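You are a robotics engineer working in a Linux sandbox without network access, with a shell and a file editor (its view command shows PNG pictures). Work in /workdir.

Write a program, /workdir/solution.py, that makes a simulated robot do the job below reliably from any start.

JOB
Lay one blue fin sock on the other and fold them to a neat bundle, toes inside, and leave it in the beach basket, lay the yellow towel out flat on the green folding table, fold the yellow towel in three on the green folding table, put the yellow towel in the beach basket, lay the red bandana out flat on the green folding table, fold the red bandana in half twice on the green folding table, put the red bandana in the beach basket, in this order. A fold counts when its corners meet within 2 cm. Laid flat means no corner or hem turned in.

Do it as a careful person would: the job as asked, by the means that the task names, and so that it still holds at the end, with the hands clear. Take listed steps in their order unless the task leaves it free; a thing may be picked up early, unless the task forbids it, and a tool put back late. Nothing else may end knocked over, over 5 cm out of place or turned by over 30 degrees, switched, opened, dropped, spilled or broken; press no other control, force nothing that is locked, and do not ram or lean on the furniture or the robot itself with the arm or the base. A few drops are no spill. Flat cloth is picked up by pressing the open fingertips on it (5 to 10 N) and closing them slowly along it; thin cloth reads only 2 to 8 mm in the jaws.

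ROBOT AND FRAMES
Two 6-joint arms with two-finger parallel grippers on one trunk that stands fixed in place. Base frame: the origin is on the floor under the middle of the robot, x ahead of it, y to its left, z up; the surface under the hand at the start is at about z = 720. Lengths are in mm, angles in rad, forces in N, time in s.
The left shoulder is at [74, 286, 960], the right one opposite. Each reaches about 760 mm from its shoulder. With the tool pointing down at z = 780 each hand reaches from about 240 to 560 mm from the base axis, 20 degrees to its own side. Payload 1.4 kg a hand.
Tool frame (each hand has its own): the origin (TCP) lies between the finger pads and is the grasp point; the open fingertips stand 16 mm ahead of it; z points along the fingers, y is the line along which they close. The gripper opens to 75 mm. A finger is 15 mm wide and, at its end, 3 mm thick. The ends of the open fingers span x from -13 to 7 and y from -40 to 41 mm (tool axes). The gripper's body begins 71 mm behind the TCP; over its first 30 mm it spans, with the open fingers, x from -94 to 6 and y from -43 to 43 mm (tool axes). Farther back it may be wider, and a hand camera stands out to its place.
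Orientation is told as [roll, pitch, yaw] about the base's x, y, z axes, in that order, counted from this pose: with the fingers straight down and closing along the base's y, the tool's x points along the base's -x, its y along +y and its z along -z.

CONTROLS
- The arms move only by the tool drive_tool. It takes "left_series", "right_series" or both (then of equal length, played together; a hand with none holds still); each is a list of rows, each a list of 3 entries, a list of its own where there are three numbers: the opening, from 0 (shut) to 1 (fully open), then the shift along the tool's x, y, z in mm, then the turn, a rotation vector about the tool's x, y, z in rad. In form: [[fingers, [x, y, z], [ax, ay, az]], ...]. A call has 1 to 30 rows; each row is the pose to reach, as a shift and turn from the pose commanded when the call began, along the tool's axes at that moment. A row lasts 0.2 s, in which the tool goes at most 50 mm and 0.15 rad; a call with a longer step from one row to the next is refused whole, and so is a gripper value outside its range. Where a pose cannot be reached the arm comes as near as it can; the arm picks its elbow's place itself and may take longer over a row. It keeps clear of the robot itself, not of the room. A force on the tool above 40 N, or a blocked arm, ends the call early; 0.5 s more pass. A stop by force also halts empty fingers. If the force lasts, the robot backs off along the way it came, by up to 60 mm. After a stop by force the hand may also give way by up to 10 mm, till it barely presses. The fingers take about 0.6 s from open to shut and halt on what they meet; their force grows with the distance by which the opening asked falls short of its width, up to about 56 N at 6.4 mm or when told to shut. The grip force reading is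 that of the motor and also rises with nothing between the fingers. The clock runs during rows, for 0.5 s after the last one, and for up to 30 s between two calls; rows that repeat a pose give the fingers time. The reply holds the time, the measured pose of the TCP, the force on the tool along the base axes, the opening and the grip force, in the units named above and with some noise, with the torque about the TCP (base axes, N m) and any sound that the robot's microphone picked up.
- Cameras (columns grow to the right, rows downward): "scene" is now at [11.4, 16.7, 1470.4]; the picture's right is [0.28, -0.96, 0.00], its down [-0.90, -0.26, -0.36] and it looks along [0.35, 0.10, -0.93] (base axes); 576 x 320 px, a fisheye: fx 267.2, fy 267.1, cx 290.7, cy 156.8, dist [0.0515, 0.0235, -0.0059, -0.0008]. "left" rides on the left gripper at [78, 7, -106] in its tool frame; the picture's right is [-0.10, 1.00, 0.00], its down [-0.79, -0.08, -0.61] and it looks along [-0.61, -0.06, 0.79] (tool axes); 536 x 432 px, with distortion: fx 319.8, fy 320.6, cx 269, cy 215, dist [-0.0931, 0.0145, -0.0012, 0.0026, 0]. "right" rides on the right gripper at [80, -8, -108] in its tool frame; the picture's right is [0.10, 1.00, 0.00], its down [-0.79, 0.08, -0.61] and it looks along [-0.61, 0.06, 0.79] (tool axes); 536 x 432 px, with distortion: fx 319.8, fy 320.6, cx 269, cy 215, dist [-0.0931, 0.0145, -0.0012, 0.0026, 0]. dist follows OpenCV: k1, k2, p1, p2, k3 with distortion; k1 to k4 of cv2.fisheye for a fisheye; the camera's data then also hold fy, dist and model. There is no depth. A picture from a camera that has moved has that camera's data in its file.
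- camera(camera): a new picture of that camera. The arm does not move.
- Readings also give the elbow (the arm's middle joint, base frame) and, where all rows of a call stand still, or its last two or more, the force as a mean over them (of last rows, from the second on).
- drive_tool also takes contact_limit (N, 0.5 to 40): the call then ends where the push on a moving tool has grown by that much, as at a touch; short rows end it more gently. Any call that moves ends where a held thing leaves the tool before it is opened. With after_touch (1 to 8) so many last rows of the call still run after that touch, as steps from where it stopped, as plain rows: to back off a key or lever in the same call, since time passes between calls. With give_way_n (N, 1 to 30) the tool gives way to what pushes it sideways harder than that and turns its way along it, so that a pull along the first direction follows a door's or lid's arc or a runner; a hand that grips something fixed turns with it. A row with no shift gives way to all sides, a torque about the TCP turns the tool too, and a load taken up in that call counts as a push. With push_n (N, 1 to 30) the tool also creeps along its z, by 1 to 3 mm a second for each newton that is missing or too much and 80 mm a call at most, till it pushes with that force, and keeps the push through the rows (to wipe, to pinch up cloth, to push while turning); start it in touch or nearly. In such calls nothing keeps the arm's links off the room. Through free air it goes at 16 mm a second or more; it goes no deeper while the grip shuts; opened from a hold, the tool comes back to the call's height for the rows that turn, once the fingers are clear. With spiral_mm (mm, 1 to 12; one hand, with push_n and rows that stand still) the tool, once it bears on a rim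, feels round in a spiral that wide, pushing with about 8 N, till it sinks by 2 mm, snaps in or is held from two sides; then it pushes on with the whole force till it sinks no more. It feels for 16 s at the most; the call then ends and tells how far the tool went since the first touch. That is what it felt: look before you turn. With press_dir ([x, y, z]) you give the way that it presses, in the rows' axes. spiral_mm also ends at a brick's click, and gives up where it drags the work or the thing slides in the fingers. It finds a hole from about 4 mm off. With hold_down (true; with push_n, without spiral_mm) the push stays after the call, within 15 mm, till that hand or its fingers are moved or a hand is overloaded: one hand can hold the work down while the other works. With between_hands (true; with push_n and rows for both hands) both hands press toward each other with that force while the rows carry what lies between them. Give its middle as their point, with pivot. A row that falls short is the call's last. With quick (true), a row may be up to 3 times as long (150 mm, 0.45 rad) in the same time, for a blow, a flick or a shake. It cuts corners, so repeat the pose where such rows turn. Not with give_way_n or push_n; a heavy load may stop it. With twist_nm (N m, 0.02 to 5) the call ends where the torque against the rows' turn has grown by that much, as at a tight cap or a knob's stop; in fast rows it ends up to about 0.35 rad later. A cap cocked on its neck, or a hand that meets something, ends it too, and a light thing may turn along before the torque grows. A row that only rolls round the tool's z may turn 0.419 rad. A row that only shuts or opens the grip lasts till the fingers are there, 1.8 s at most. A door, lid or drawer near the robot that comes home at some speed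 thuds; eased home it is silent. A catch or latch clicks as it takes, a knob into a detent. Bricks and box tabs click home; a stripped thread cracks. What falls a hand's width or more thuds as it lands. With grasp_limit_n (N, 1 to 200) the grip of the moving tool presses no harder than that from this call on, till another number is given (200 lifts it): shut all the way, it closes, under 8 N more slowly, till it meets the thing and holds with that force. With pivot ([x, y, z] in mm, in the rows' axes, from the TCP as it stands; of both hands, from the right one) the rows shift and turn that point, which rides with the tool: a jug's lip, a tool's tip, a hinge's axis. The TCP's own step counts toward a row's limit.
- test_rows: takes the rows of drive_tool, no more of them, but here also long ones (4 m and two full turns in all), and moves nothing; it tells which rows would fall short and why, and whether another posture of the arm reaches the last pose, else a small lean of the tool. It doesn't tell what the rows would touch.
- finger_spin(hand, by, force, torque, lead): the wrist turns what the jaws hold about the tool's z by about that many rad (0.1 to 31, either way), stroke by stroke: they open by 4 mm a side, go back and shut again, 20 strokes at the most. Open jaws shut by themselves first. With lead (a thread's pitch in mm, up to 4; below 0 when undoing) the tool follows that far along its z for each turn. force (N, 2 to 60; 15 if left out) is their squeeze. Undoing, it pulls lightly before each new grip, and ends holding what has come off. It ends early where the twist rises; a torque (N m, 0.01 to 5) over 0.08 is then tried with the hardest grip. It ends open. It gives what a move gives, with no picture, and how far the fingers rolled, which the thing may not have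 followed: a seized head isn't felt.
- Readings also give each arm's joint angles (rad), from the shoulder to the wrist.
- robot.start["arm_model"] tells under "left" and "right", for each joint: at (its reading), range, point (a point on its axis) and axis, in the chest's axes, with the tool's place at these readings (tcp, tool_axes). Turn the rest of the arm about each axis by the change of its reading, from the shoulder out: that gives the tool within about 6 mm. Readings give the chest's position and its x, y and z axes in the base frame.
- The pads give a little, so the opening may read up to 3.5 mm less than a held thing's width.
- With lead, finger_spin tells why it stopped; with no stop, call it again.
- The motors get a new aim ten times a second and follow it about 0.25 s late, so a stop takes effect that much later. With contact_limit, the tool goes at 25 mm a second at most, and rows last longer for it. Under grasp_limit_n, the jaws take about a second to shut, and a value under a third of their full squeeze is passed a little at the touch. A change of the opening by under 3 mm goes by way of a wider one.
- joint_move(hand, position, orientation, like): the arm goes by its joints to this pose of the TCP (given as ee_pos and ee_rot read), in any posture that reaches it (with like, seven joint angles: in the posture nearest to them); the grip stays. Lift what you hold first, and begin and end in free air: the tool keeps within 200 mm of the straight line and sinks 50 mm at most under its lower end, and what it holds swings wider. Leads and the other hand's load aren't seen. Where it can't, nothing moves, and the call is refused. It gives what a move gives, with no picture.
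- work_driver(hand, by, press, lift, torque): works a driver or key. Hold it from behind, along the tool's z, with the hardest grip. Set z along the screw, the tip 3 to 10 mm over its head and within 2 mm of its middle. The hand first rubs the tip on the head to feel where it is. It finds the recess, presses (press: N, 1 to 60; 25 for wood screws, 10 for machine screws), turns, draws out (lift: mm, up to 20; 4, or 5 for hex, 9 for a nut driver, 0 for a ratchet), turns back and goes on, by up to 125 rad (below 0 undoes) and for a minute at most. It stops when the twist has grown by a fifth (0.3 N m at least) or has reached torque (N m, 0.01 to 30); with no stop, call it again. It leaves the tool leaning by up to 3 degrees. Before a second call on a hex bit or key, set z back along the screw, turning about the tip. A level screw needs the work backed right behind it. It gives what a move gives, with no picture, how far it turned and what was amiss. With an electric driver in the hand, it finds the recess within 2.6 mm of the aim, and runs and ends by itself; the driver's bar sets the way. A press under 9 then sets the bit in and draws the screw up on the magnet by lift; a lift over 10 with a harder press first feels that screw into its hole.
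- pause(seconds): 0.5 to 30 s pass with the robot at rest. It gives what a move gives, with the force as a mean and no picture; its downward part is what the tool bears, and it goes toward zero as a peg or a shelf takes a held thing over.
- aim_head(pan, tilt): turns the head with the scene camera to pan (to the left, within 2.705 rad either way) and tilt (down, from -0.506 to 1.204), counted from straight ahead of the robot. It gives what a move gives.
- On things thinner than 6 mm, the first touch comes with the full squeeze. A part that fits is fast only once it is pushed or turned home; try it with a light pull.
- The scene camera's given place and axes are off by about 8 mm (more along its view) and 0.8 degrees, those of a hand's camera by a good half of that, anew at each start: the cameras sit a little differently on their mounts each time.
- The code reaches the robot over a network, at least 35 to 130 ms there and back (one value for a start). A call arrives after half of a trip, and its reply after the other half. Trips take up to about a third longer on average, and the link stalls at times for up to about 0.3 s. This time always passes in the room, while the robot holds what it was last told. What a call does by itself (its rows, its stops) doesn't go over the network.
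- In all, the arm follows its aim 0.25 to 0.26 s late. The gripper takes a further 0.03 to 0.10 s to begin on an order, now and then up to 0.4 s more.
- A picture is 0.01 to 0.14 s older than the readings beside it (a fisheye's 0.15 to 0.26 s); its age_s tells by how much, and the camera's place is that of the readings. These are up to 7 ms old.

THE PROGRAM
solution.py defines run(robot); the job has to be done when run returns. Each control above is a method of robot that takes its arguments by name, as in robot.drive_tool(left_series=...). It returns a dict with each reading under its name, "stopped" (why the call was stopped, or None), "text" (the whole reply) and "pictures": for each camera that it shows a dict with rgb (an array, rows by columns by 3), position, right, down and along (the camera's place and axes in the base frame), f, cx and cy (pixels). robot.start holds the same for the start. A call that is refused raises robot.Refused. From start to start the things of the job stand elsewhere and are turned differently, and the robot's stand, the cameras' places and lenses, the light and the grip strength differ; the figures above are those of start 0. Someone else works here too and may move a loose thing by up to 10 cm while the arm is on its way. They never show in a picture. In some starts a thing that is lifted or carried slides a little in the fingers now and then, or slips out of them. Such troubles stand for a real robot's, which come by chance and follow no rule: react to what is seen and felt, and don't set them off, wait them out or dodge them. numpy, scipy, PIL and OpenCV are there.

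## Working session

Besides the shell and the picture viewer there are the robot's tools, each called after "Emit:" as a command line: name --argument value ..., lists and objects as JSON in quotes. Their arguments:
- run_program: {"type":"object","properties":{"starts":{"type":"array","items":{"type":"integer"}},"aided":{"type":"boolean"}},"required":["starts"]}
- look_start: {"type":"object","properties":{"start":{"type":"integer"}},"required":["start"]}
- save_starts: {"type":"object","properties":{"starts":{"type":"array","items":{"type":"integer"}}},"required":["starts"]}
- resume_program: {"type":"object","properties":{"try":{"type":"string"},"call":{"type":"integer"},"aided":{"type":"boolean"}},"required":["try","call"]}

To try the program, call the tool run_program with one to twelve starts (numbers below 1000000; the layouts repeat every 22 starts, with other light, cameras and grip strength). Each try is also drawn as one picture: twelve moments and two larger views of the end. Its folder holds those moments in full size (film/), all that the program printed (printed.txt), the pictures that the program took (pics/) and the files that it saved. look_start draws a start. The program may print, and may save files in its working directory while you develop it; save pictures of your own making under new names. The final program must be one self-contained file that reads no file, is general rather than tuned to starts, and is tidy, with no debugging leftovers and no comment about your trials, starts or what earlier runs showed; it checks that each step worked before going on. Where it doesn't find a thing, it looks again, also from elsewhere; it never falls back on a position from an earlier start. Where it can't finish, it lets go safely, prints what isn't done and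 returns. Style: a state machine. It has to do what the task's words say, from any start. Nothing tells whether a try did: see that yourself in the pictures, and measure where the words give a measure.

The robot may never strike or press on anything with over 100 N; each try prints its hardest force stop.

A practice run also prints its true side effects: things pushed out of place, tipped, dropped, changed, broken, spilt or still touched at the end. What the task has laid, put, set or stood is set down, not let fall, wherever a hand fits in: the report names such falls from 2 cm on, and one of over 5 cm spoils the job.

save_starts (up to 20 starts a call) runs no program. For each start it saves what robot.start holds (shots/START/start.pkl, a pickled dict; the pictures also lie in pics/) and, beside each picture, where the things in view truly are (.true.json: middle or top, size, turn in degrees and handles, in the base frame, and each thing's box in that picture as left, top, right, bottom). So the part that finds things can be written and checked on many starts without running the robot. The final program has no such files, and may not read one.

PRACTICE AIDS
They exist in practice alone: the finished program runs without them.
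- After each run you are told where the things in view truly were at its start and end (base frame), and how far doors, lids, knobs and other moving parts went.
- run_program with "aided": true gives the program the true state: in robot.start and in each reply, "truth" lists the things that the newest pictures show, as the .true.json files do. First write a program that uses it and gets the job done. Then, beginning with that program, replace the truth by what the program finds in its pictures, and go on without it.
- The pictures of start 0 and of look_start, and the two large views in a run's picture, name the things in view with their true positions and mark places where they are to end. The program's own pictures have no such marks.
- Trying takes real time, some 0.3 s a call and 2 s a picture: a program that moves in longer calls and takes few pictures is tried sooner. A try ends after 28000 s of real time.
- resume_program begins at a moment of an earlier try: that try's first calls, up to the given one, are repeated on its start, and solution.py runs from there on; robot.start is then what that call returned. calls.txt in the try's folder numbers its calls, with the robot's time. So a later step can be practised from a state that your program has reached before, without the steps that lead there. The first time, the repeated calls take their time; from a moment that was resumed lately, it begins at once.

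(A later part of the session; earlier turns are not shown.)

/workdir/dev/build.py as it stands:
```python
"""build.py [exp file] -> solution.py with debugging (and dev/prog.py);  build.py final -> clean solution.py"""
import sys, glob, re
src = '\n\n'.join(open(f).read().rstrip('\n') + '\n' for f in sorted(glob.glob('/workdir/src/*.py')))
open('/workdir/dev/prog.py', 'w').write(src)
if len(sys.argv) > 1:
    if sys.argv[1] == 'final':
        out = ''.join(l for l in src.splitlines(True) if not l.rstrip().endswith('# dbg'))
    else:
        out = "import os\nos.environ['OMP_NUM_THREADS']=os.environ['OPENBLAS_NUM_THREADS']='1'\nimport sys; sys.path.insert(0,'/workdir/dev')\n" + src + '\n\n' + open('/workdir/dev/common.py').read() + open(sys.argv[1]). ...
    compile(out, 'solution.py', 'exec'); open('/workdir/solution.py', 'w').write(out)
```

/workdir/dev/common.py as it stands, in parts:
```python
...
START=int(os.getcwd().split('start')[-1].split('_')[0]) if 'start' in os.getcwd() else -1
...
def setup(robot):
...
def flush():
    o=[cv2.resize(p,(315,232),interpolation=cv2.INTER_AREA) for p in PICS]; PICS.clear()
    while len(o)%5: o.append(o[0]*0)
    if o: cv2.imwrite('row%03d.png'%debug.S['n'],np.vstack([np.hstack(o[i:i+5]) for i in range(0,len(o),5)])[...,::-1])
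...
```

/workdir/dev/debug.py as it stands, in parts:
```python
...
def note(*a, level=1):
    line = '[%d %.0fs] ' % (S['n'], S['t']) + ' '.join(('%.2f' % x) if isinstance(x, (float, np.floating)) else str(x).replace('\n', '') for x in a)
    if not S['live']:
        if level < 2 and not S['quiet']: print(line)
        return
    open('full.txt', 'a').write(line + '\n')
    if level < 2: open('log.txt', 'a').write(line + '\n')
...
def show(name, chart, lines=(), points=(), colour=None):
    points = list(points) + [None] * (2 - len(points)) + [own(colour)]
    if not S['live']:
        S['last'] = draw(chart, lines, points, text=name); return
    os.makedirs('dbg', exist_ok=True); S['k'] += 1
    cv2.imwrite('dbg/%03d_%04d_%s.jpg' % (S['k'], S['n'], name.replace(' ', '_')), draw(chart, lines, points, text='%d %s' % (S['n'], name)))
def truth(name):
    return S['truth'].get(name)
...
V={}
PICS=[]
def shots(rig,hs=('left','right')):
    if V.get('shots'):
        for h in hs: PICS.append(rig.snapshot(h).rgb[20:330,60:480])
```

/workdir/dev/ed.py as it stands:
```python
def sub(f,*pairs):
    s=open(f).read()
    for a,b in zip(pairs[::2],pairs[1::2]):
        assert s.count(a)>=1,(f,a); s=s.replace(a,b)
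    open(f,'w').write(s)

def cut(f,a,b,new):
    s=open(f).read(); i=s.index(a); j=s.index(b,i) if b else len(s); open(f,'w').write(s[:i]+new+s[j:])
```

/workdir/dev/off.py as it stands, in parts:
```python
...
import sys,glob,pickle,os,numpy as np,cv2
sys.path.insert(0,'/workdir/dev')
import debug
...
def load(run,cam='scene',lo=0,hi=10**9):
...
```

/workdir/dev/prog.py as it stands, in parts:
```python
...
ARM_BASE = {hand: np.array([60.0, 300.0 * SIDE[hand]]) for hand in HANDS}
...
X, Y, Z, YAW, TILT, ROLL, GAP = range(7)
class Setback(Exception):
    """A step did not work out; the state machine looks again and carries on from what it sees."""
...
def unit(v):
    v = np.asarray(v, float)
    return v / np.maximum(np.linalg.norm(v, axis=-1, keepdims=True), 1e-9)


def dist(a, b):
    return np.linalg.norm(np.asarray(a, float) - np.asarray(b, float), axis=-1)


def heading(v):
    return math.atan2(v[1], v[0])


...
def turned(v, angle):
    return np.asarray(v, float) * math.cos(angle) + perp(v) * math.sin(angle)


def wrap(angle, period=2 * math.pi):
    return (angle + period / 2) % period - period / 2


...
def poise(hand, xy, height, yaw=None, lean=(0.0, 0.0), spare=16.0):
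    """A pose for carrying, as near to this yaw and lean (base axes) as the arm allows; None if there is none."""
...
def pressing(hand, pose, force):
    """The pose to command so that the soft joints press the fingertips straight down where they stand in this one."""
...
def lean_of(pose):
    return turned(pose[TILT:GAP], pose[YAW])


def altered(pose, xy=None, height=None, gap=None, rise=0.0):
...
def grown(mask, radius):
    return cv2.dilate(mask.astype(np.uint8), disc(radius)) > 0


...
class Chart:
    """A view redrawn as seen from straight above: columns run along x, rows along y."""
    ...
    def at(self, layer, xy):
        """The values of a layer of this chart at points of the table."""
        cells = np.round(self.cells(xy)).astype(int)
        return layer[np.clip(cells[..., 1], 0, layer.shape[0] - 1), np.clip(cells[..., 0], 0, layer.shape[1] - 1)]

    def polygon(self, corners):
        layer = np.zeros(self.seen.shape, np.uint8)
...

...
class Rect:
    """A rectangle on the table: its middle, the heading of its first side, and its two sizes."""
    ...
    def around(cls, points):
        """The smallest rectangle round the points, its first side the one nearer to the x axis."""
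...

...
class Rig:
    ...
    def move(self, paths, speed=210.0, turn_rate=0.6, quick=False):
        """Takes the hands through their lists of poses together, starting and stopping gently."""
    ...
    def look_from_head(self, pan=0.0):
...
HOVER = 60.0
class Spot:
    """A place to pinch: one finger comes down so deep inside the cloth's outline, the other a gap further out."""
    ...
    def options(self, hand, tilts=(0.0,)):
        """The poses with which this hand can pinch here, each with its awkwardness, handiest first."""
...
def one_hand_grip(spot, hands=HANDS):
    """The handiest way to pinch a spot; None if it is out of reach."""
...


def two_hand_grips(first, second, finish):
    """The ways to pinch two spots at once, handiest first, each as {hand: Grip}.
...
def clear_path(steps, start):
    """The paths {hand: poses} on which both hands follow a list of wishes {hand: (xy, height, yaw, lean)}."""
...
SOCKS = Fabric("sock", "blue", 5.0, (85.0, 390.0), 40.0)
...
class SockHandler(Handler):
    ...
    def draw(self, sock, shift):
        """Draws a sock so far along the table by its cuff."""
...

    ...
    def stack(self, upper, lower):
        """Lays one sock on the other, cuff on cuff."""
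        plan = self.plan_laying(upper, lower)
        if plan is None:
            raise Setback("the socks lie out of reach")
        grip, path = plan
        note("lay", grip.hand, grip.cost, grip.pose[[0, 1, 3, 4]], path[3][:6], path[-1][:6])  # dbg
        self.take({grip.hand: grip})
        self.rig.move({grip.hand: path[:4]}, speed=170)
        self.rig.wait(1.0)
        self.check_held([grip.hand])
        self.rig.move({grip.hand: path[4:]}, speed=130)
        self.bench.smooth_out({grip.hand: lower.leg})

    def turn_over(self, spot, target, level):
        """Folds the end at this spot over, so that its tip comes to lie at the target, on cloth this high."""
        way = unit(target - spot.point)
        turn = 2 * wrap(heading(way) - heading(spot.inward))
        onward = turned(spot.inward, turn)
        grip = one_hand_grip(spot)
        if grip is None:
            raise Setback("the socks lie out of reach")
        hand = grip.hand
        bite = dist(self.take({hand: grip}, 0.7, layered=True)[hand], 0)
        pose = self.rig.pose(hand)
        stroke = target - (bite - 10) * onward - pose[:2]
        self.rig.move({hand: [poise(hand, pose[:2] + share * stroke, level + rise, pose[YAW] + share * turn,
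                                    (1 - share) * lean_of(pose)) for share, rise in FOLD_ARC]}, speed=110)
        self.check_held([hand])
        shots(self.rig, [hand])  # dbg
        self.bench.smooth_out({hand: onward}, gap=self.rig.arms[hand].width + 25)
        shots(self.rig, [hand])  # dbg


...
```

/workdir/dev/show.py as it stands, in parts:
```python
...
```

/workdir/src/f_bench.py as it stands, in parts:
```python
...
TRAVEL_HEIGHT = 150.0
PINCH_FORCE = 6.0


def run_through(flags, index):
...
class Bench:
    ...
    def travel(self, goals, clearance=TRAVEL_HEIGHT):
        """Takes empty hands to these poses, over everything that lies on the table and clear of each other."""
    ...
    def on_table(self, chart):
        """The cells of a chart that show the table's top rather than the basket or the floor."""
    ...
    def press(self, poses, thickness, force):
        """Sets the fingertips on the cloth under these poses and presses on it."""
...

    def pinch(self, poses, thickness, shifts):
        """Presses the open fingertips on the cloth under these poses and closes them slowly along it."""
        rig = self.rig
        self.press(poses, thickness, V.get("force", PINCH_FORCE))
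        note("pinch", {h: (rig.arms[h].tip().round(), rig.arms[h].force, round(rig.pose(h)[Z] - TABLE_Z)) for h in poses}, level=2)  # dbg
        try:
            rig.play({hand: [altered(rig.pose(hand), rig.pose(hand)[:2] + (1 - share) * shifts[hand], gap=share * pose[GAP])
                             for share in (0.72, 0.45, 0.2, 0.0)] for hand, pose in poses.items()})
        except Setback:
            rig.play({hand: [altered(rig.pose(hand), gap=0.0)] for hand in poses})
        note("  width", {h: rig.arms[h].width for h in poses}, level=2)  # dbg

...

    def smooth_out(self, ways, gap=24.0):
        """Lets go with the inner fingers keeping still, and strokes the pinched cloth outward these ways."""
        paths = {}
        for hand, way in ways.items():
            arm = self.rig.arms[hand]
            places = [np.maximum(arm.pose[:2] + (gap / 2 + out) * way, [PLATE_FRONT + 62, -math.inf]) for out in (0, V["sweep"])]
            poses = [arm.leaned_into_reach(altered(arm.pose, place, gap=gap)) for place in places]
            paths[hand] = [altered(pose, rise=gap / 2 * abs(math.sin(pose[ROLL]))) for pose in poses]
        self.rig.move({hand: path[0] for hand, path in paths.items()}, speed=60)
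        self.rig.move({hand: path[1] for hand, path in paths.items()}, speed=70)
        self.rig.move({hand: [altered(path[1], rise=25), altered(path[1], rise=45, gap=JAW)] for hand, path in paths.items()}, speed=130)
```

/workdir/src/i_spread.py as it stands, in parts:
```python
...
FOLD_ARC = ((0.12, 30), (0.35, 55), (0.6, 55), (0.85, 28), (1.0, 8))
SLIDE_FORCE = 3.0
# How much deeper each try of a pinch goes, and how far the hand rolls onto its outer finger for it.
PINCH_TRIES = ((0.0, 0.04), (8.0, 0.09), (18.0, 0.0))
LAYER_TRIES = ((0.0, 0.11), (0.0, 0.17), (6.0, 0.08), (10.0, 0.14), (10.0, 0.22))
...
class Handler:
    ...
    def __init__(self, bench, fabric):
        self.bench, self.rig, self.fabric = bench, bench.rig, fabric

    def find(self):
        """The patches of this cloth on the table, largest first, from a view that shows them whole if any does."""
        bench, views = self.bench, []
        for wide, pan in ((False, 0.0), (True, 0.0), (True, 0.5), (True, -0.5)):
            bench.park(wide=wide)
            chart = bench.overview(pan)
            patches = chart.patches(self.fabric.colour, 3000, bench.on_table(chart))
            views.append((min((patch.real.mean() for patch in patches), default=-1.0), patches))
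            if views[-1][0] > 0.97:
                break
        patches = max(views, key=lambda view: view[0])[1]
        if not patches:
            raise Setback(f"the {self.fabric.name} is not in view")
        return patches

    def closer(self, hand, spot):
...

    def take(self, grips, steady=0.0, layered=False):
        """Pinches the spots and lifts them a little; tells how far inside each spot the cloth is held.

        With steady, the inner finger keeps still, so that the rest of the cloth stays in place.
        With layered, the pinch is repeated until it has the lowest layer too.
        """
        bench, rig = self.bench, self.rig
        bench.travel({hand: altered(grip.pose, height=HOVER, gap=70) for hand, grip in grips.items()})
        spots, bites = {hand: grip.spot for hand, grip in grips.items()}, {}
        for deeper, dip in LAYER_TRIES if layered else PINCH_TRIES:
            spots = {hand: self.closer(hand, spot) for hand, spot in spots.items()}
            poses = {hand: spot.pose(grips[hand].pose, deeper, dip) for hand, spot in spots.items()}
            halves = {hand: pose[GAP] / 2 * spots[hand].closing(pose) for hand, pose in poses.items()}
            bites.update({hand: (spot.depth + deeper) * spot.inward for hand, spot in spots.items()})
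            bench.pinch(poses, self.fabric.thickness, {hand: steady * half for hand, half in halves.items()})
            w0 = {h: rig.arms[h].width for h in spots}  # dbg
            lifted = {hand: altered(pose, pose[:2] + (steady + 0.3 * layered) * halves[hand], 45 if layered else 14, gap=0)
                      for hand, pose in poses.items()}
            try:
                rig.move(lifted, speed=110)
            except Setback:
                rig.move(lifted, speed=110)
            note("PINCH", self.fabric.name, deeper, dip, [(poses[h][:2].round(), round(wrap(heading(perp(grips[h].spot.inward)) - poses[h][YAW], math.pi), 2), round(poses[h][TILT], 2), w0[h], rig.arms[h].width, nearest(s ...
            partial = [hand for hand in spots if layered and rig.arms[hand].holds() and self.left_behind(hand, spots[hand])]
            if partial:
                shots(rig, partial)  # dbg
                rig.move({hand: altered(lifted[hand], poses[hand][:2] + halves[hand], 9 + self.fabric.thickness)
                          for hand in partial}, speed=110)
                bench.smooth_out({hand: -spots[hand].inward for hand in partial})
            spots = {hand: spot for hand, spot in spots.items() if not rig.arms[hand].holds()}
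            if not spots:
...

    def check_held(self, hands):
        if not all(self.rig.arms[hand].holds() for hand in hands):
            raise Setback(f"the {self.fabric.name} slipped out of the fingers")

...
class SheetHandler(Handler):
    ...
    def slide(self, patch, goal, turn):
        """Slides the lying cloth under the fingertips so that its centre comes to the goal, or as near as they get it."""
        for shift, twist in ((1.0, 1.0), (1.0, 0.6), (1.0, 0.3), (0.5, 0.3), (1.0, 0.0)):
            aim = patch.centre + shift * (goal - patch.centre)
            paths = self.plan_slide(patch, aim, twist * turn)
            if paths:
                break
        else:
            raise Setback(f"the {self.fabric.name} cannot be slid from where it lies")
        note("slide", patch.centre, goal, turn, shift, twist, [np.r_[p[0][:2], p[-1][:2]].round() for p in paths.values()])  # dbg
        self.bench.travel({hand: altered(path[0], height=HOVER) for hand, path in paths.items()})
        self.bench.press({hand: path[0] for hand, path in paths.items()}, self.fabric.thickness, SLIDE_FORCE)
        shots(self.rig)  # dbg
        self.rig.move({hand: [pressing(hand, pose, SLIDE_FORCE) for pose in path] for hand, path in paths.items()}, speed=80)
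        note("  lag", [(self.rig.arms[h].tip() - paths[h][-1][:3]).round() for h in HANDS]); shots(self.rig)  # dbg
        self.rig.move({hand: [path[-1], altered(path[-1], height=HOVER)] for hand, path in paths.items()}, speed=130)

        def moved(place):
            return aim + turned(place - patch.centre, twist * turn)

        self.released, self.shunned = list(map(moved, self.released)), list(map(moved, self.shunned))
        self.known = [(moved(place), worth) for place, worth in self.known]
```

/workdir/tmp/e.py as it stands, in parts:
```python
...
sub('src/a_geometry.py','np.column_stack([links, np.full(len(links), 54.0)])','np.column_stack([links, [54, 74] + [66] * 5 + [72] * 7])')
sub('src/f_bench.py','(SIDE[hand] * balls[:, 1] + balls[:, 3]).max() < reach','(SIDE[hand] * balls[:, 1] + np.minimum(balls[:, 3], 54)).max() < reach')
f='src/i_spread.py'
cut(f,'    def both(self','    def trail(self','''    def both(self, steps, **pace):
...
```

View /workdir/tmp/a.png

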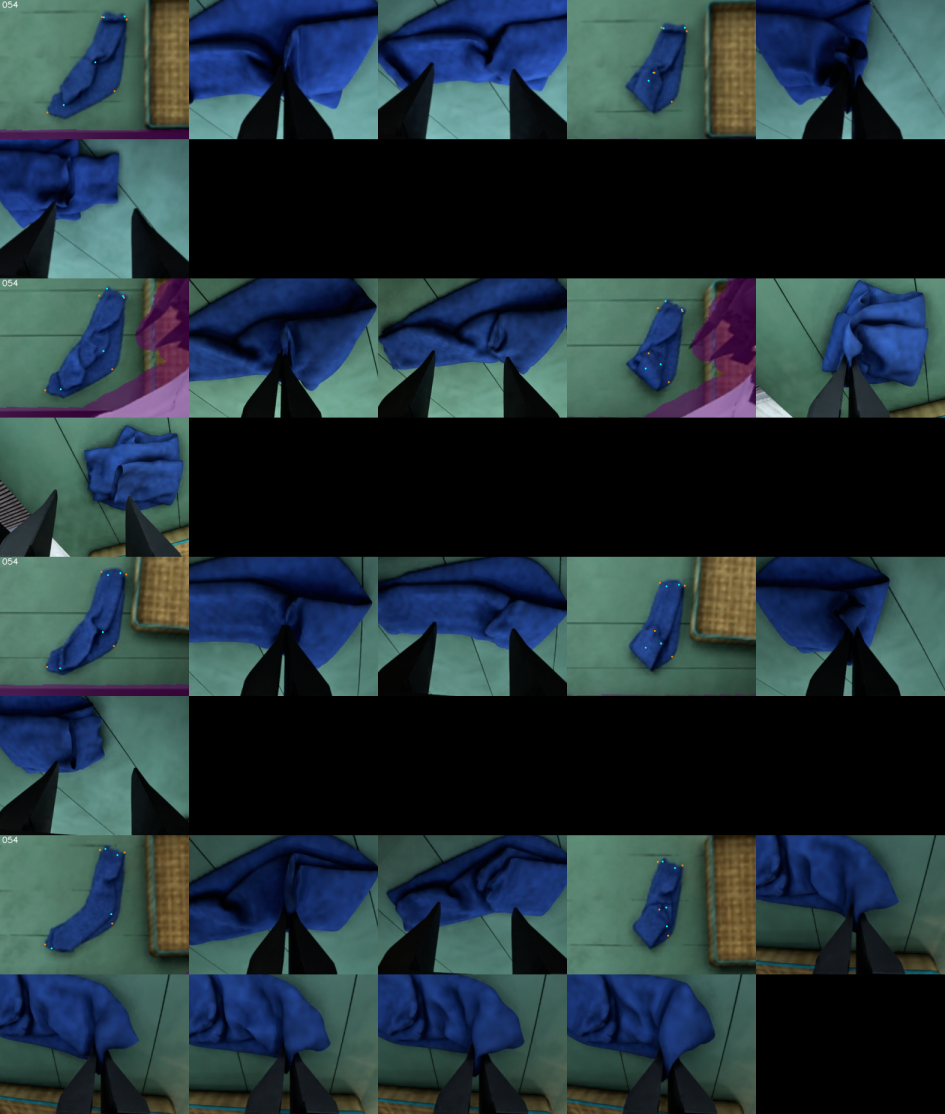

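```bash
cd /workdir && cat > src/h_socks.py <<'E'
# ---------------------------------------------------------------- socks: seeing

class Sock:
    """A flat sock: its outline, and two straight limbs that meet at the heel."""

    def __init__(self, patch):
        self.outline, self.centre, self.area = patch.outline, patch.centre, patch.area
        cells = patch.chart.grid[patch.mask]
        axis = np.linalg.eigh(np.cov(cells.T))[1][:, 1]
        run = (cells - patch.centre) @ axis
        limbs = []
        for share in (run / run.max(), run / run.min()):
            way = axis * np.sign(share @ run)
            limb = cells[share > 0.1]
            for _ in range(3):
                back = (limb @ way).max() - limb @ way
                inner, outer = limb[(back > 90) & (back < 135)].mean(0), limb[(back > 15) & (back < 60)].mean(0)
                way = unit(outer - inner)
            back = (limb @ way).max() - limb @ way
            limbs.append(((back < 22).sum(), outer + way * ((limb - outer) @ way).max(), way))
        (_, self.toe, self.foot), (_, self.cuff, self.leg) = sorted(limbs, key=lambda limb: limb[0])
        self.ankle = cells[abs(run) < 12].mean(0)
        self.length = dist(self.toe, self.ankle) + dist(self.cuff, self.ankle)

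    @staticmethod
    def shown_by(patch):
        """Whether a patch is long and narrow like one flat sock."""
        length = Rect.around(patch.outline).size.max()
        return length > 300 and 50 < patch.area / length < 100

    def moved(self, centre, turn=0.0):
        sock = copy.copy(self)
        for name in ("outline", "centre", "toe", "ankle", "cuff"):
            setattr(sock, name, centre + turned(getattr(self, name) - self.centre, turn))
        sock.foot, sock.leg = turned(self.foot, turn), turned(self.leg, turn)
        return sock

    def matched(self, chart, gain):
        """This sock moved to where the cells under it add up to the greatest gain."""
        reach, best = int(0.3 * self.length / chart.step), (-math.inf, None)
        gain = np.pad(np.float32(gain)[::2, ::2], reach, constant_values=-0.5)
        for turn in np.radians(np.arange(-180, 180, 2.5)):
            stamp = np.zeros((2 * reach + 1,) * 2, np.float32)
            cv2.fillPoly(stamp, [np.int32(np.round(turned(self.outline - self.centre, turn) / (2 * chart.step) + reach))], 1)
            _, score, _, cell = cv2.minMaxLoc(cv2.matchTemplate(gain, stamp, cv2.TM_CCORR))
            if score > best[0]:
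                best = score, self.moved(chart.low + 2 * chart.step * np.array(cell), turn)
        return best[1]

    def pair(self, chart, mask):
        """The two socks of this shape that together best fill the mask, whether they lie apart or overlap."""
        gain = np.where(mask, 1.0, -1.0 * chart.seen)
        socks = [self.matched(chart, gain)]
        for _ in range(3):
            socks = [socks[-1], self.matched(chart, np.where(mask & chart.polygon(socks[-1].outline), 0.05, gain))]
        return socks

    def point(self, share):
        """The point of the middle line at this share of the way from toe to cuff."""
        marks = [0.0, dist(self.toe, self.ankle) / self.length, 1.0]
        return np.array([np.interp(share, marks, c) for c in np.transpose([self.toe, self.ankle, self.cuff])])

    def ends(self):
        """The spots at the toe and at the cuff."""
        return Spot(self.toe, -self.foot, 46.0, slack=0.6), Spot(self.cuff, -self.leg, 42.0, slack=0.6)
E
cat > src/j_socks.py <<'E'
class SockHandler(Handler):
    """Pairs and folds the socks and puts them away."""

    def __init__(self, bench):
        super().__init__(bench, SOCKS)
        self.lower = None

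    def look(self):
        """Both socks, the one on the side of the heels first, and how much of the blue lies outside the other."""
        patches = self.find()
        if self.lower is None:
            single = [patch for patch in patches if Sock.shown_by(patch)]
            if not single:
                raise Setback("no sock lies flat by itself")
            self.lower = Sock(max(single, key=lambda patch: patch.real.mean()))
        chart, mask = patches[0].chart, np.any([patch.mask for patch in patches], axis=0)
        socks = self.lower.pair(chart, mask)
        upper, lower = sorted(socks, key=lambda sock: sock.centre @ (socks[0].foot + socks[0].leg))
        show("socks", chart, [s.outline for s in socks], [[s.toe for s in socks], [p for s in socks for p in (s.cuff, s.ankle)]], "blue")  # dbg
        note("SOCKS", [round(p.area) for p in patches], dist(upper.toe, lower.toe), dist(upper.cuff, lower.cuff))  # dbg
        return upper, lower, (mask & ~grown(chart.polygon(lower.outline), 3)).sum() / mask.sum()

    def plan_transfer(self, upper, lower):
        """Grips on the upper sock's ends and the path that takes them to those of the lower; None if there are none."""
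        ends = dict(zip(upper.ends(), lower.ends()))
        if min(spot.point[0] for spot in ends.values()) < self.bench.near + 20:
            return None

        def finish(*spots):
            return [(ends[spot].point, wrap(heading(ends[spot].inward) - heading(spot.inward))) for spot in spots]

        for grips in itertools.islice(two_hand_grips(*ends, finish), 4):
            steps = [{hand: (grip.pose[:2] + share * (ends[grip.spot].point - grip.spot.point), height,
                             grip.pose[YAW] + share * grip.turn, lean_of(grip.pose)) for hand, grip in grips.items()}
                     for share, height in ((0.05, 45), (0.3, V["lift"]), (0.8, V["lift"]), (0.97, 30), (1.0, 13))]
            try:
                path = clear_path(steps, {hand: grip.pose for hand, grip in grips.items()})
            except Setback:
                continue
            if all(one_hand_grip(spot) for spot in ends.values()):
                return grips, path, {hand: -ends[grip.spot].inward for hand, grip in grips.items()}
        return None

    def stack(self, upper, lower):
        """Carries one sock low onto the other, heel trailing, or first slides both to where two hands get at them."""
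        shifts = sorted(itertools.product(range(-200, 201, 40), repeat=2), key=lambda shift: math.hypot(*shift))
        plan = self.plan_transfer(upper, lower)
        if plan:
            grips, path, ways = plan
            self.take(grips)
            self.rig.move(path, speed=110)
            self.check_held(HANDS)
            return self.bench.smooth_out(ways, sweep=20)
        between = np.array([420.0, 0.0]) - (upper.centre + lower.centre) / 2
        for shift in (np.array(shift) for shift in shifts if unit(shift) @ unit(between) > 0.5):
            if all(self.plan_transfer(*(sock.moved(sock.centre + share * shift) for sock in (upper, lower)))
                   for share in (1.0, 0.8)):
                note("shift", shift)  # dbg
                for sock in sorted((upper, lower), key=lambda sock: -sock.centre @ shift):
                    self.nudge(sock.ankle, unit(sock.cuff - sock.toe), shift)
                return None
        raise Setback("the socks lie out of reach")

    def turn_over(self, spot, target, level):
        """Folds the end at this spot over, so that its tip comes to lie at the target, on cloth this high."""
        way = unit(target - spot.point)
        turn = 2 * wrap(heading(way) - heading(spot.inward))
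        onward = turned(spot.inward, turn)
        grip = one_hand_grip(spot)
        if grip is None:
            raise Setback("the socks lie out of reach")
        hand = grip.hand
        self.take({hand: grip}, 0.7, dip=0.07)
        pose = self.rig.pose(hand)
        stroke = target - (spot.depth - 10) * onward - pose[:2]
        self.rig.move({hand: [poise(hand, pose[:2] + share * stroke, level + rise, pose[YAW] + share * turn,
                                    (1 - share) * lean_of(pose)) for share, rise in FOLD_ARC]}, speed=110)
        self.check_held([hand])
        self.bench.smooth_out({hand: onward}, sweep=20)
        shots(self.rig, [hand])  # dbg
E
python3 - <<'E'
import sys; sys.path.insert(0,'dev')
from ed import *
sub('src/i_spread.py','def take(self, grips, steady=0.0, layered=False):','def take(self, grips, steady=0.0, layered=False, dip=0.0):',
'for deeper, dip in LAYER_TRIES','for deeper, roll in LAYER_TRIES','grips[hand].pose, deeper, dip)','grips[hand].pose, deeper, dip + roll)','deeper, dip, [(poses','deeper, roll, [(poses',
'''    def check_held(self''','''    def nudge(self, point, along, shift):
        """Slides a small cloth by this shift under the fingertips of one hand, set down at a point along this line."""
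        spot = Spot(point, along, 30.0, slack=0.8, gap=60.0)
        plans = [(cost + dist(pose[:2], ARM_BASE[hand]) / 500, hand, pose,
                  poise(hand, pose[:2] + shift, self.fabric.thickness / 2, pose[YAW], lean_of(pose)))
                 for hand in HANDS for cost, pose in spot.options(hand)]
        plans = [plan for plan in plans if plan[3] is not None and abs(plan[3][YAW] - plan[2][YAW]) < 0.1]
        if not plans:
            raise Setback(f"the {self.fabric.name} lies out of reach")
        _, hand, start, end = min(plans, key=lambda plan: plan[0])
        self.bench.slide({hand: [start, altered(end, gap=spot.gap)]}, self.fabric.thickness)

    def check_held(self''')
cut('src/i_spread.py','''        self.bench.travel({hand: altered(path[0], height=HOVER)''','''
        def moved''','''        self.bench.slide(paths, self.fabric.thickness)
''')
sub('src/i_spread.py','SLIDE_FORCE = 3.0\n','')
sub('src/f_bench.py','PINCH_FORCE = 6.0\n','PINCH_FORCE = 6.0\nSLIDE_FORCE = 4.0\n','V.get("force", PINCH_FORCE)','PINCH_FORCE',
'    def pinch(self','''    def slide(self, paths, thickness):
        """Presses the fingertips on the cloth and takes it along these paths."""
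        self.travel({hand: altered(path[0], height=HOVER) for hand, path in paths.items()})
        self.press({hand: path[0] for hand, path in paths.items()}, thickness, SLIDE_FORCE)
        self.rig.move({hand: [pressing(hand, pose, SLIDE_FORCE) for pose in path] for hand, path in paths.items()}, speed=80)
        self.rig.move({hand: [path[-1], altered(path[-1], height=HOVER)] for hand, path in paths.items()}, speed=130)

    def pinch(self''','def smooth_out(self, ways, gap=24.0):','def smooth_out(self, ways, sweep=38.0):','V["sweep"]','sweep',
'''            arm = self.rig.arms[hand]
            places''','''            arm = self.rig.arms[hand]
            gap = arm.width + 22
            places''')
E
cat > dev/exp21.py <<'E'
def view(sp,tag):
    P=sp.find(); T=debug.truth('blue'); note(tag,P[0].area,Rect.around(P[0].outline).size,[t['top_z'] for t in T],[t['lies_open'] for t in T])
    c=P[0].centre; ch=Chart(sp.rig.look_from_head(),c-[215,290],c+[215,290],1.0,8); PICS.append(debug.draw(ch,[],[None]+[np.array(t['own_corners']) for t in T])[...,::-1]); return P[0]
def experiment(robot):
    V.update(lift=55 if START%2 else 75)
    b=setup(robot); rig=b.rig; sp=SockHandler(b)
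    try:
        for i in range(4):
            u,l,out=sp.look(); note('out',out)
            if out<0.08: break
            sp.stack(u,l)
        p=view(sp,'STACK')
        for spot,to,lev in zip(l.ends(),(0.62,0.39),(16,28)):
            for i in range(3):
                if not p.chart.at(p.mask,spot.point+30*spot.inward): break
                sp.turn_over(spot,l.point(to),lev+5*i); p=view(sp,'FOLD')
    finally: flush()
E
cat > tmp/t.py <<'E'
import sys,time; sys.path.insert(0,'/workdir/dev')
from off import *
V.update(lift=60)
for st in (0,1,3,4,5,7):
  for k,(n,v,b,T) in enumerate(load(f'/workdir/runs/054_start{st}','scene',70 if st==0 else 0,200)):
    if k: break
    c=chart(v,b); sp=SockHandler(b); sp.find=lambda: c.patches('blue',3000,b.on_table(c)); t=time.time(); u,l,o=sp.look(); t1=time.time()
    def take(g): print([(x.pose[[0,1,3,4]].round(1)) for x in g.values()]); raise Setback('ok')
    sp.take=take; sp.nudge=lambda *a: None
    try: sp.stack(u,l)
    except Setback as e: print(e)
    print(st,round(t1-t,1),round(time.time()-t1,1))
E
python3 dev/build.py dev/exp21.py; python3 tmp/t.py
```

```text
[0 0s] SOCKS [30804, 30600] 142.44 222.86
[0 0s] shift [-80   0]
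0 0.7 0.7
[0 0s] SOCKS [30944, 30840] 142.24 223.13
[array([265.2,  71.3,   0.5,   0. ]), array([ 534.9, -116.6,    1.5,    0.1])]
ok
1 0.6 0.1
[0 0s] SOCKS [31120, 31060] 145.99 227.30
[0 0s] shift [  0 120]
3 0.7 0.3
[0 0s] SOCKS [31208, 31204] 141.71 223.42
[array([257.6, -22.8,   0.4,  -0.1]), array([ 526.6, -212. ,    1.5,    0. ])]
ok
4 0.7 0.1
[0 0s] SOCKS [30468, 29096] 154.07 218.38
[0 0s] shift [80 80]
5 0.7 0.2
[0 0s] SOCKS [31012, 30924] 152.77 219.12
[array([311.1, -80.1,   0.4,   0. ]), array([ 580.7, -269.3,   -1.7,    0. ])]
ok
7 0.7 0.0
```

```bash
cd /workdir && python3 - <<'E'
import sys; sys.path.insert(0,'dev')
from ed import *
cut('src/j_socks.py','    def stack(self','    def turn_over','''    def stack(self, upper, lower):
        """Carries one sock low onto the other, heel trailing, or first brings both to where two hands get at them."""
        plan = self.plan_transfer(upper, lower)
        if plan is None:
            return self.bring_near(upper, lower)
        grips, path, ways = plan
        self.take(grips)
        self.rig.move(path, speed=110)
        self.check_held(HANDS)
        return self.bench.smooth_out(ways, sweep=20)

    def bring_near(self, *socks):
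        """Slides both socks by the least shift that serves, keeping to the bare table if it can."""
        chart = self.chart
        taken = ~grown((chart.mask("green") | chart.mask("blue")) & self.bench.on_table(chart), 3)
        outlines = np.vstack([sock.outline for sock in socks])
        wanted = unit([420.0, 0.0] - outlines.mean(0))
        shifts = [np.array(shift) for shift in itertools.product(range(-240, 241, 30), repeat=2) if unit(shift) @ wanted > 0.6]
        for shift in sorted(shifts, key=lambda shift: dist(shift, 0) + 2 * chart.at(taken, outlines + shift).sum()):
            if all(self.plan_transfer(*(sock.moved(sock.centre + shift - short * unit(shift)) for sock in socks))
                   for short in (0, 15)):
                note("shift", shift)  # dbg
                for sock in sorted(socks, key=lambda sock: -sock.centre @ shift):
                    self.nudge(sock.ankle, unit(sock.cuff - sock.toe), shift)
                return
        raise Setback("the socks lie out of reach")

''')
sub('src/j_socks.py','''        chart, mask = patches[0].chart, np''','''        chart, mask = self.chart, np''')
sub('src/i_spread.py','''            raise Setback(f"the {self.fabric.name} is not in view")
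        return patches''','''            raise Setback(f"the {self.fabric.name} is not in view")
        self.chart = patches[0].chart
        return patches''','''bench, bench.rig, fabric
''','''bench, bench.rig, fabric
        self.chart = None
''')
sub('tmp/t.py','sp=SockHandler(b);','sp=SockHandler(b); sp.chart=c;')
E
python3 dev/build.py dev/exp21.py; python3 tmp/t.py | grep -E "shift|^[0-9]"
```

```text
[0 0s] shift [-60 -60]
0 0.7 1.0
1 0.7 0.1
[0 0s] shift [  0 120]
3 0.7 0.4
4 0.8 0.1
[0 0s] shift [60 60]
5 0.7 0.2
7 0.7 0.1
```

Emit:
run_program --starts '[0,3,4,5,7]' --aided true

```text
start 0: the program ran to its end; ended at 60 s after 37 calls; force stops 0; side effects: none; picture: runs/055_start0/film.png
truly, at the start (base frame, mm): beach basket top [550.0, 400.0, 724.0], turned 90.0 degrees; blue fin sock middle [570.0, -76.0, 723.0], its own corners (two of the hem, then the upper outer ends) [[721.0, -184.0, 726.0], [607.0, -1.0, 722.0], [384.0, -17.0, 723.0], [394.0, -92.0, 726.0]], the middle of its top edge [591.0, -97.0, 722.0], 100% lying open; blue fin sock middle [575.0, 100.0, 723.0], its own corners (two of the hem, then the upper outer ends) [[696.0, -41.0, 726.0], [630.0, 165.0, 722.0], [409.0, 203.0, 723.0], [401.0, 128.0, 726.0]], the middle of its top edge [591.0, 75.0, 722.0], 100% lying open; yellow towel middle [609.0, -442.0, 743.0], its own corners [[661.0, -484.0, 723.0], [571.0, -565.0, 723.0], [510.0, -502.0, 732.0], [709.0, -313.0, 764.0]], 27% lying open; green folding table top [450.0, -10.0, 720.0], turned 90.0 degrees; red bandana middle [309.0, -422.0, 751.0], its own corners [[268.0, -409.0, 721.0], [403.0, -319.0, 722.0], [260.0, -430.0, 799.0], [216.0, -546.0, 721.0]], 15% lying open
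truly, at the end (base frame, mm): beach basket top [550.0, 400.0, 724.0], turned 90.0 degrees; blue fin sock middle [510.0, -112.0, 724.0], its own corners (two of the hem, then the upper outer ends) [[673.0, -192.0, 725.0], [528.0, -51.0, 721.0], [350.0, -34.0, 722.0], [340.0, -108.0, 725.0]], the middle of its top edge [523.0, -147.0, 722.0], 95% lying open; blue fin sock middle [533.0, 77.0, 725.0], its own corners (two of the hem, then the upper outer ends) [[675.0, -29.0, 725.0], [558.0, 124.0, 723.0], [414.0, 202.0, 723.0], [378.0, 136.0, 724.0]], the middle of its top edge [533.0, 32.0, 722.0], 91% lying open; yellow towel middle [609.0, -442.0, 743.0], its own corners [[661.0, -484.0, 723.0], [571.0, -565.0, 723.0], [510.0, -502.0, 732.0], [709.0, -313.0, 764.0]], 27% lying open; green folding table top [450.0, -10.0, 720.0], turned 90.0 degrees; red bandana middle [309.0, -422.0, 751.0], its own corners [[268.0, -409.0, 721.0], [403.0, -319.0, 722.0], [260.0, -430.0, 799.0], [216.0, -546.0, 721.0]], 15% lying open; beach basket middle [550.0, 400.0, 740.0], turned 90.0 degrees
truly, parts that move: middle sliding door slides from 0 (shut) to 950 (open) mm: 950 at the start, 950 to 950 on the way, 950 at the end; inner sliding door slides from 0 (shut) to 1900 (open) mm: 1900 at the start, 1900 to 1900 on the way, 1900 at the end

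start 3: the program ran to its end; ended at 58 s after 42 calls; force stops 0; side effects: none; picture: runs/055_start3/film.png
truly, at the start (base frame, mm): beach basket top [400.0, -750.0, 724.0], turned -90.0 degrees; blue fin sock middle [380.0, -274.0, 723.0], its own corners (two of the hem, then the upper outer ends) [[229.0, -166.0, 726.0], [343.0, -349.0, 722.0], [566.0, -333.0, 723.0], [556.0, -258.0, 726.0]], the middle of its top edge [359.0, -253.0, 722.0], 100% lying open; blue fin sock middle [375.0, -450.0, 723.0], its own corners (two of the hem, then the upper outer ends) [[254.0, -309.0, 726.0], [320.0, -515.0, 722.0], [541.0, -553.0, 723.0], [549.0, -478.0, 726.0]], the middle of its top edge [359.0, -425.0, 722.0], 100% lying open; yellow towel middle [385.0, 47.0, 743.0], its own corners [[337.0, 82.0, 723.0], [421.0, 166.0, 724.0], [466.0, 114.0, 732.0], [256.0, -19.0, 723.0]], 25% lying open; green folding table top [500.0, -340.0, 720.0], turned -90.0 degrees; red bandana middle [653.0, 96.0, 750.0], its own corners [[682.0, 99.0, 721.0], [614.0, -46.0, 726.0], [714.0, 96.0, 721.0], [679.0, 241.0, 721.0]], 14% lying open
truly, at the end (base frame, mm): beach basket top [400.0, -750.0, 724.0], turned -90.0 degrees; blue fin sock middle [384.0, -179.0, 725.0], its own corners (two of the hem, then the upper outer ends) [[220.0, -101.0, 725.0], [369.0, -228.0, 721.0], [528.0, -285.0, 723.0], [554.0, -214.0, 725.0]], the middle of its top edge [373.0, -132.0, 723.0], 94% lying open; blue fin sock middle [384.0, -342.0, 724.0], its own corners (two of the hem, then the upper outer ends) [[236.0, -232.0, 725.0], [345.0, -388.0, 721.0], [525.0, -462.0, 723.0], [555.0, -393.0, 724.0]], the middle of its top edge [377.0, -299.0, 722.0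], 98% lying open; yellow towel middle [385.0, 47.0, 743.0], its own corners [[337.0, 82.0, 723.0], [421.0, 166.0, 724.0], [466.0, 114.0, 732.0], [256.0, -19.0, 723.0]], 25% lying open; green folding table top [500.0, -340.0, 720.0], turned -90.0 degrees; red bandana middle [653.0, 96.0, 750.0], its own corners [[682.0, 99.0, 721.0], [614.0, -46.0, 726.0], [714.0, 96.0, 721.0], [679.0, 241.0, 721.0]], 14% lying open; beach basket middle [400.0, -750.0, 740.0], turned -90.0 degrees

start 4: the program ran to its end; ended at 79 s after 56 calls; force stops 0; side effects: none; picture: runs/055_start4/film.png
truly, at the start (base frame, mm): beach basket top [562.0, -427.0, 724.0], turned -94.0 degrees; blue fin sock middle [380.0, 26.0, 723.0], its own corners (two of the hem, then the upper outer ends) [[229.0, 134.0, 726.0], [343.0, -50.0, 722.0], [566.0, -33.0, 723.0], [556.0, 42.0, 726.0]], the middle of its top edge [359.0, 47.0, 722.0], 100% lying open; blue fin sock middle [375.0, -151.0, 723.0], its own corners (two of the hem, then the upper outer ends) [[254.0, -9.0, 726.0], [320.0, -215.0, 722.0], [541.0, -253.0, 723.0], [549.0, -178.0, 726.0]], the middle of its top edge [359.0, -125.0, 722.0], 100% lying open; yellow towel middle [327.0, 296.0, 741.0], its own corners [[275.0, 336.0, 723.0], [360.0, 420.0, 724.0], [409.0, 360.0, 731.0], [205.0, 237.0, 723.0]], 26% lying open; green folding table top [500.0, -40.0, 720.0], turned -90.0 degrees; red bandana middle [604.0, 299.0, 749.0], its own corners [[623.0, 312.0, 721.0], [528.0, 172.0, 731.0], [669.0, 329.0, 733.0], [685.0, 436.0, 721.0]], 15% lying open
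truly, at the end (base frame, mm): beach basket top [562.0, -427.0, 724.0], turned -94.0 degrees; blue fin sock middle [383.0, 14.0, 735.0], its own corners (two of the hem, then the upper outer ends) [[417.0, 1.0, 739.0], [348.0, -41.0, 722.0], [371.0, 18.0, 772.0], [371.0, 46.0, 765.0]], the middle of its top edge [360.0, 56.0, 721.0], 48% lying open; blue fin sock middle [387.0, 32.0, 734.0], its own corners (two of the hem, then the upper outer ends) [[431.0, -5.0, 742.0], [365.0, -4.0, 725.0], [319.0, 9.0, 750.0], [332.0, 71.0, 747.0]], the middle of its top edge [373.0, 82.0, 728.0], 35% lying open; yellow towel middle [327.0, 296.0, 741.0], its own corners [[275.0, 336.0, 723.0], [360.0, 420.0, 724.0], [409.0, 360.0, 731.0], [203.0, 238.0, 723.0]], 26% lying open; green folding table top [500.0, -40.0, 720.0], turned -90.0 degrees; red bandana middle [604.0, 299.0, 749.0], its own corners [[623.0, 312.0, 721.0], [528.0, 172.0, 731.0], [669.0, 329.0, 733.0], [685.0, 436.0, 721.0]], 15% lying open; beach basket middle [562.0, -427.0, 740.0], turned -94.0 degrees

start 5: the program ran to its end; ended at 67 s after 45 calls; force stops 0; side effects: none; picture: runs/055_start5/film.png
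truly, at the start (base frame, mm): blue fin sock middle [330.0, -224.0, 723.0], its own corners (two of the hem, then the upper outer ends) [[179.0, -116.0, 726.0], [293.0, -300.0, 722.0], [516.0, -283.0, 723.0], [506.0, -208.0, 726.0]], the middle of its top edge [309.0, -203.0, 722.0], 100% lying open; blue fin sock middle [325.0, -401.0, 723.0], its own corners (two of the hem, then the upper outer ends) [[204.0, -259.0, 726.0], [270.0, -465.0, 722.0], [491.0, -503.0, 723.0], [499.0, -428.0, 726.0]], the middle of its top edge [309.0, -375.0, 722.0], 100% lying open; yellow towel middle [269.0, 125.0, 742.0], its own corners [[220.0, 159.0, 723.0], [296.0, 252.0, 723.0], [352.0, 192.0, 732.0], [162.0, 73.0, 723.0]], 25% lying open; green folding table top [450.0, -290.0, 720.0], turned -90.0 degrees; red bandana middle [561.0, 94.0, 748.0], its own corners [[572.0, 105.0, 721.0], [553.0, -50.0, 726.0], [614.0, 114.0, 723.0], [530.0, 235.0, 721.0]], 14% lying open
truly, at the end (base frame, mm): beach basket top [350.0, -700.0, 724.0], turned -90.0 degrees; blue fin sock middle [419.0, -103.0, 726.0], its own corners (two of the hem, then the upper outer ends) [[274.0, -11.0, 725.0], [406.0, -141.0, 723.0], [487.0, -240.0, 726.0], [550.0, -201.0, 722.0]], the middle of its top edge [425.0, -48.0, 723.0], 87% lying open; blue fin sock middle [386.0, -280.0, 725.0], its own corners (two of the hem, then the upper outer ends) [[271.0, -150.0, 725.0], [367.0, -303.0, 725.0], [450.0, -443.0, 723.0], [512.0, -399.0, 724.0]], the middle of its top edge [403.0, -227.0, 722.0], 89% lying open; yellow towel middle [269.0, 125.0, 742.0], its own corners [[220.0, 159.0, 723.0], [296.0, 252.0, 723.0], [352.0, 192.0, 732.0], [162.0, 73.0, 723.0]], 25% lying open; green folding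 table top [450.0, -290.0, 720.0], turned -90.0 degrees; red bandana middle [561.0, 94.0, 748.0], its own corners [[572.0, 105.0, 721.0], [553.0, -50.0, 726.0], [614.0, 114.0, 723.0], [530.0, 235.0, 721.0]], 14% lying open

start 7: the program ran to its end; ended at 103 s after 72 calls; force stops 0; side effects: none; picture: runs/055_start7/film.png
truly, at the start (base frame, mm): beach basket top [476.0, -513.0, 724.0], turned -88.0 degrees; blue fin sock middle [430.0, -24.0, 723.0], its own corners (two of the hem, then the upper outer ends) [[279.0, 84.0, 726.0], [393.0, -100.0, 722.0], [616.0, -83.0, 723.0], [606.0, -8.0, 726.0]], the middle of its top edge [409.0, -3.0, 722.0], 100% lying open; blue fin sock middle [425.0, -201.0, 723.0], its own corners (two of the hem, then the upper outer ends) [[304.0, -59.0, 726.0], [370.0, -265.0, 722.0], [591.0, -303.0, 723.0], [599.0, -228.0, 726.0]], the middle of its top edge [409.0, -175.0, 722.0], 100% lying open; yellow towel middle [428.0, 295.0, 743.0], its own corners [[371.0, 310.0, 723.0], [415.0, 423.0, 725.0], [483.0, 387.0, 731.0], [349.0, 160.0, 756.0]], 24% lying open; green folding table top [550.0, -90.0, 720.0], turned -90.0 degrees; red bandana middle [726.0, 331.0, 750.0], its own corners [[748.0, 333.0, 721.0], [645.0, 210.0, 721.0], [787.0, 319.0, 723.0], [783.0, 450.0, 721.0]], 15% lying open
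truly, at the end (base frame, mm): beach basket top [476.0, -513.0, 724.0], turned -88.0 degrees; blue fin sock middle [413.0, -25.0, 733.0], its own corners (two of the hem, then the upper outer ends) [[430.0, -22.0, 736.0], [391.0, -84.0, 721.0], [368.0, -37.0, 748.0], [397.0, 15.0, 766.0]], the middle of its top edge [411.0, 11.0, 721.0], 49% lying open; blue fin sock middle [424.0, -7.0, 732.0], its own corners (two of the hem, then the upper outer ends) [[462.0, -38.0, 735.0], [395.0, -41.0, 725.0], [366.0, -29.0, 742.0], [391.0, 29.0, 759.0]], the middle of its top edge [410.0, 45.0, 722.0], 36% lying open; yellow towel middle [428.0, 295.0, 743.0], its own corners [[371.0, 310.0, 723.0], [415.0, 423.0, 725.0], [483.0, 387.0, 731.0], [349.0, 160.0, 756.0]], 24% lying open; green folding table top [550.0, -90.0, 720.0], turned -90.0 degrees; red bandana middle [726.0, 331.0, 750.0], its own corners [[748.0, 333.0, 721.0], [645.0, 210.0, 721.0], [787.0, 319.0, 723.0], [783.0, 450.0, 721.0]], 15% lying open; beach basket middle [476.0, -513.0, 740.0], turned -88.0 degrees
```

```bash
cd /workdir && W=200 python3 dev/show.py 5 0.65
```

```text
055_start0 
[6 6s] SOCKS [30816 30584] 141.85 223.30
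[6 6s] out 0.50
[6 6s] shift [-60 -60]
[20 31s] SOCKS [28380 27660] 139.61 237.16
[20 31s] out 0.52
[20 31s] shift [-30 0]
[34 55s] SOCKS [27332 25832] 126.75 258.18
[34 55s] out 0.50
[37 60s] call last: | File "solution.py" line 1989 in run | try: experimentrobot | | File "solution.py" line 2033 in experiment | sp.stackul | | File "solution.py" line 1847 in stack | self.takegrips 
[37 60s] real 147.92
055_start3 
[6 7s] SOCKS [31124 31092] 142.20 223.48
[6 7s] out 0.50
[6 7s] shift [0 120]
[28 37s] SOCKS [29228 28032] 151.25 191.42
[28 37s] out 0.55
[28 37s] shift [30 30]
[42 58s] SOCKS [28384 26820] 422.91 293.25
[42 58s] out 0.54
[42 58s] Traceback most recent call last: | File "solution.py" line 1989 in run | try: experimentrobot | | File "solution.py" line 2033 in experiment | sp.stackul | | File "solution.py" line 1845 in s
[42 58s] real 217.03
055_start4 
[6 6s] SOCKS [31112 31112] 141.81 223.46
[6 6s] out 0.50
[13 22s] PINCH sock 0.00 0.04 [[258 -25] -0.0 -0.1 2.3 2.3 #1:88 [530 -213] 0.0 0.0 3.2 3.2 #2:186]
[20 34s] SOCKS [37248] 8.00 8.00
[20 34s] out 0.06
[22 36s] STACK 37452.00 [381.24 157.48] [727.0 740.0] [1.0 0.9]
[30 45s] PINCH sock 0.00 0.04 [[247 124] 0.0 -0.1 3.4 3.0 #0:7]
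[38 55s] FOLD 26136.00 [277.5 130.03] [747.0 747.0] [0.77 0.63]
[46 67s] PINCH sock 0.00 0.04 [[543 17] -0.26 0.5 4.9 4.8 #3:26]
[54 78s] FOLD 15940.00 [162.34 128.8 ] [773.0 756.0] [0.48 0.35]
[56 79s] real 333.47
055_start5 
[15 15s] SOCKS [30844 29392] 149.08 226.25
[15 15s] out 0.51
[15 15s] shift [60 90]
[29 39s] SOCKS [27164 27124] 273.58 305.27
[29 39s] out 0.56
[29 39s] shift [60 90]
[42 63s] SOCKS [24776 24380] 202.32 135.32
[42 63s] out 0.53
[45 67s] call last: | File "solution.py" line 1989 in run | try: experimentrobot | | File "solution.py" line 2033 in experiment | sp.stackul | | File "solution.py" line 1847 in stack | self.takegrips 
[45 67s] real 202.39
055_start7 
[6 6s] SOCKS [31012 30924] 152.77 219.12
[6 6s] out 0.50
[13 26s] PINCH sock 0.00 0.04 [[310 -79] -0.0 0.0 2.8 2.8 #1:83 [579 -269] 0.0 0.0 3.6 3.6 #2:191]
[20 37s] SOCKS [37432] 12.65 12.65
[20 37s] out 0.08
[22 39s] STACK 37376.00 [381.6 160.53] [727.0 739.0] [1.0 0.88]
[30 49s] PINCH sock 0.00 0.04 [[287 85] -0.0 0.0 3.2 3.2 #0:28]
[38 60s] FOLD 35204.00 [367.98 150.76] [727.0 742.0] [1.0 0.63]
[46 70s] PINCH sock 0.00 0.04 [[290 74] -0.0 0.0 2.3 2.3 #0:12]
[54 80s] FOLD 27052.00 [280.38 136.1 ] [749.0 745.0] [0.81 0.61]
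[62 91s] PINCH sock 0.00 0.04 [[577 -51] 0.52 0.6 6.5 6.5 #2:16]
[70 102s] FOLD 16828.00 [168.07 131.11] [769.0 762.0] [0.49 0.36]
[72 103s] real 408.18
```

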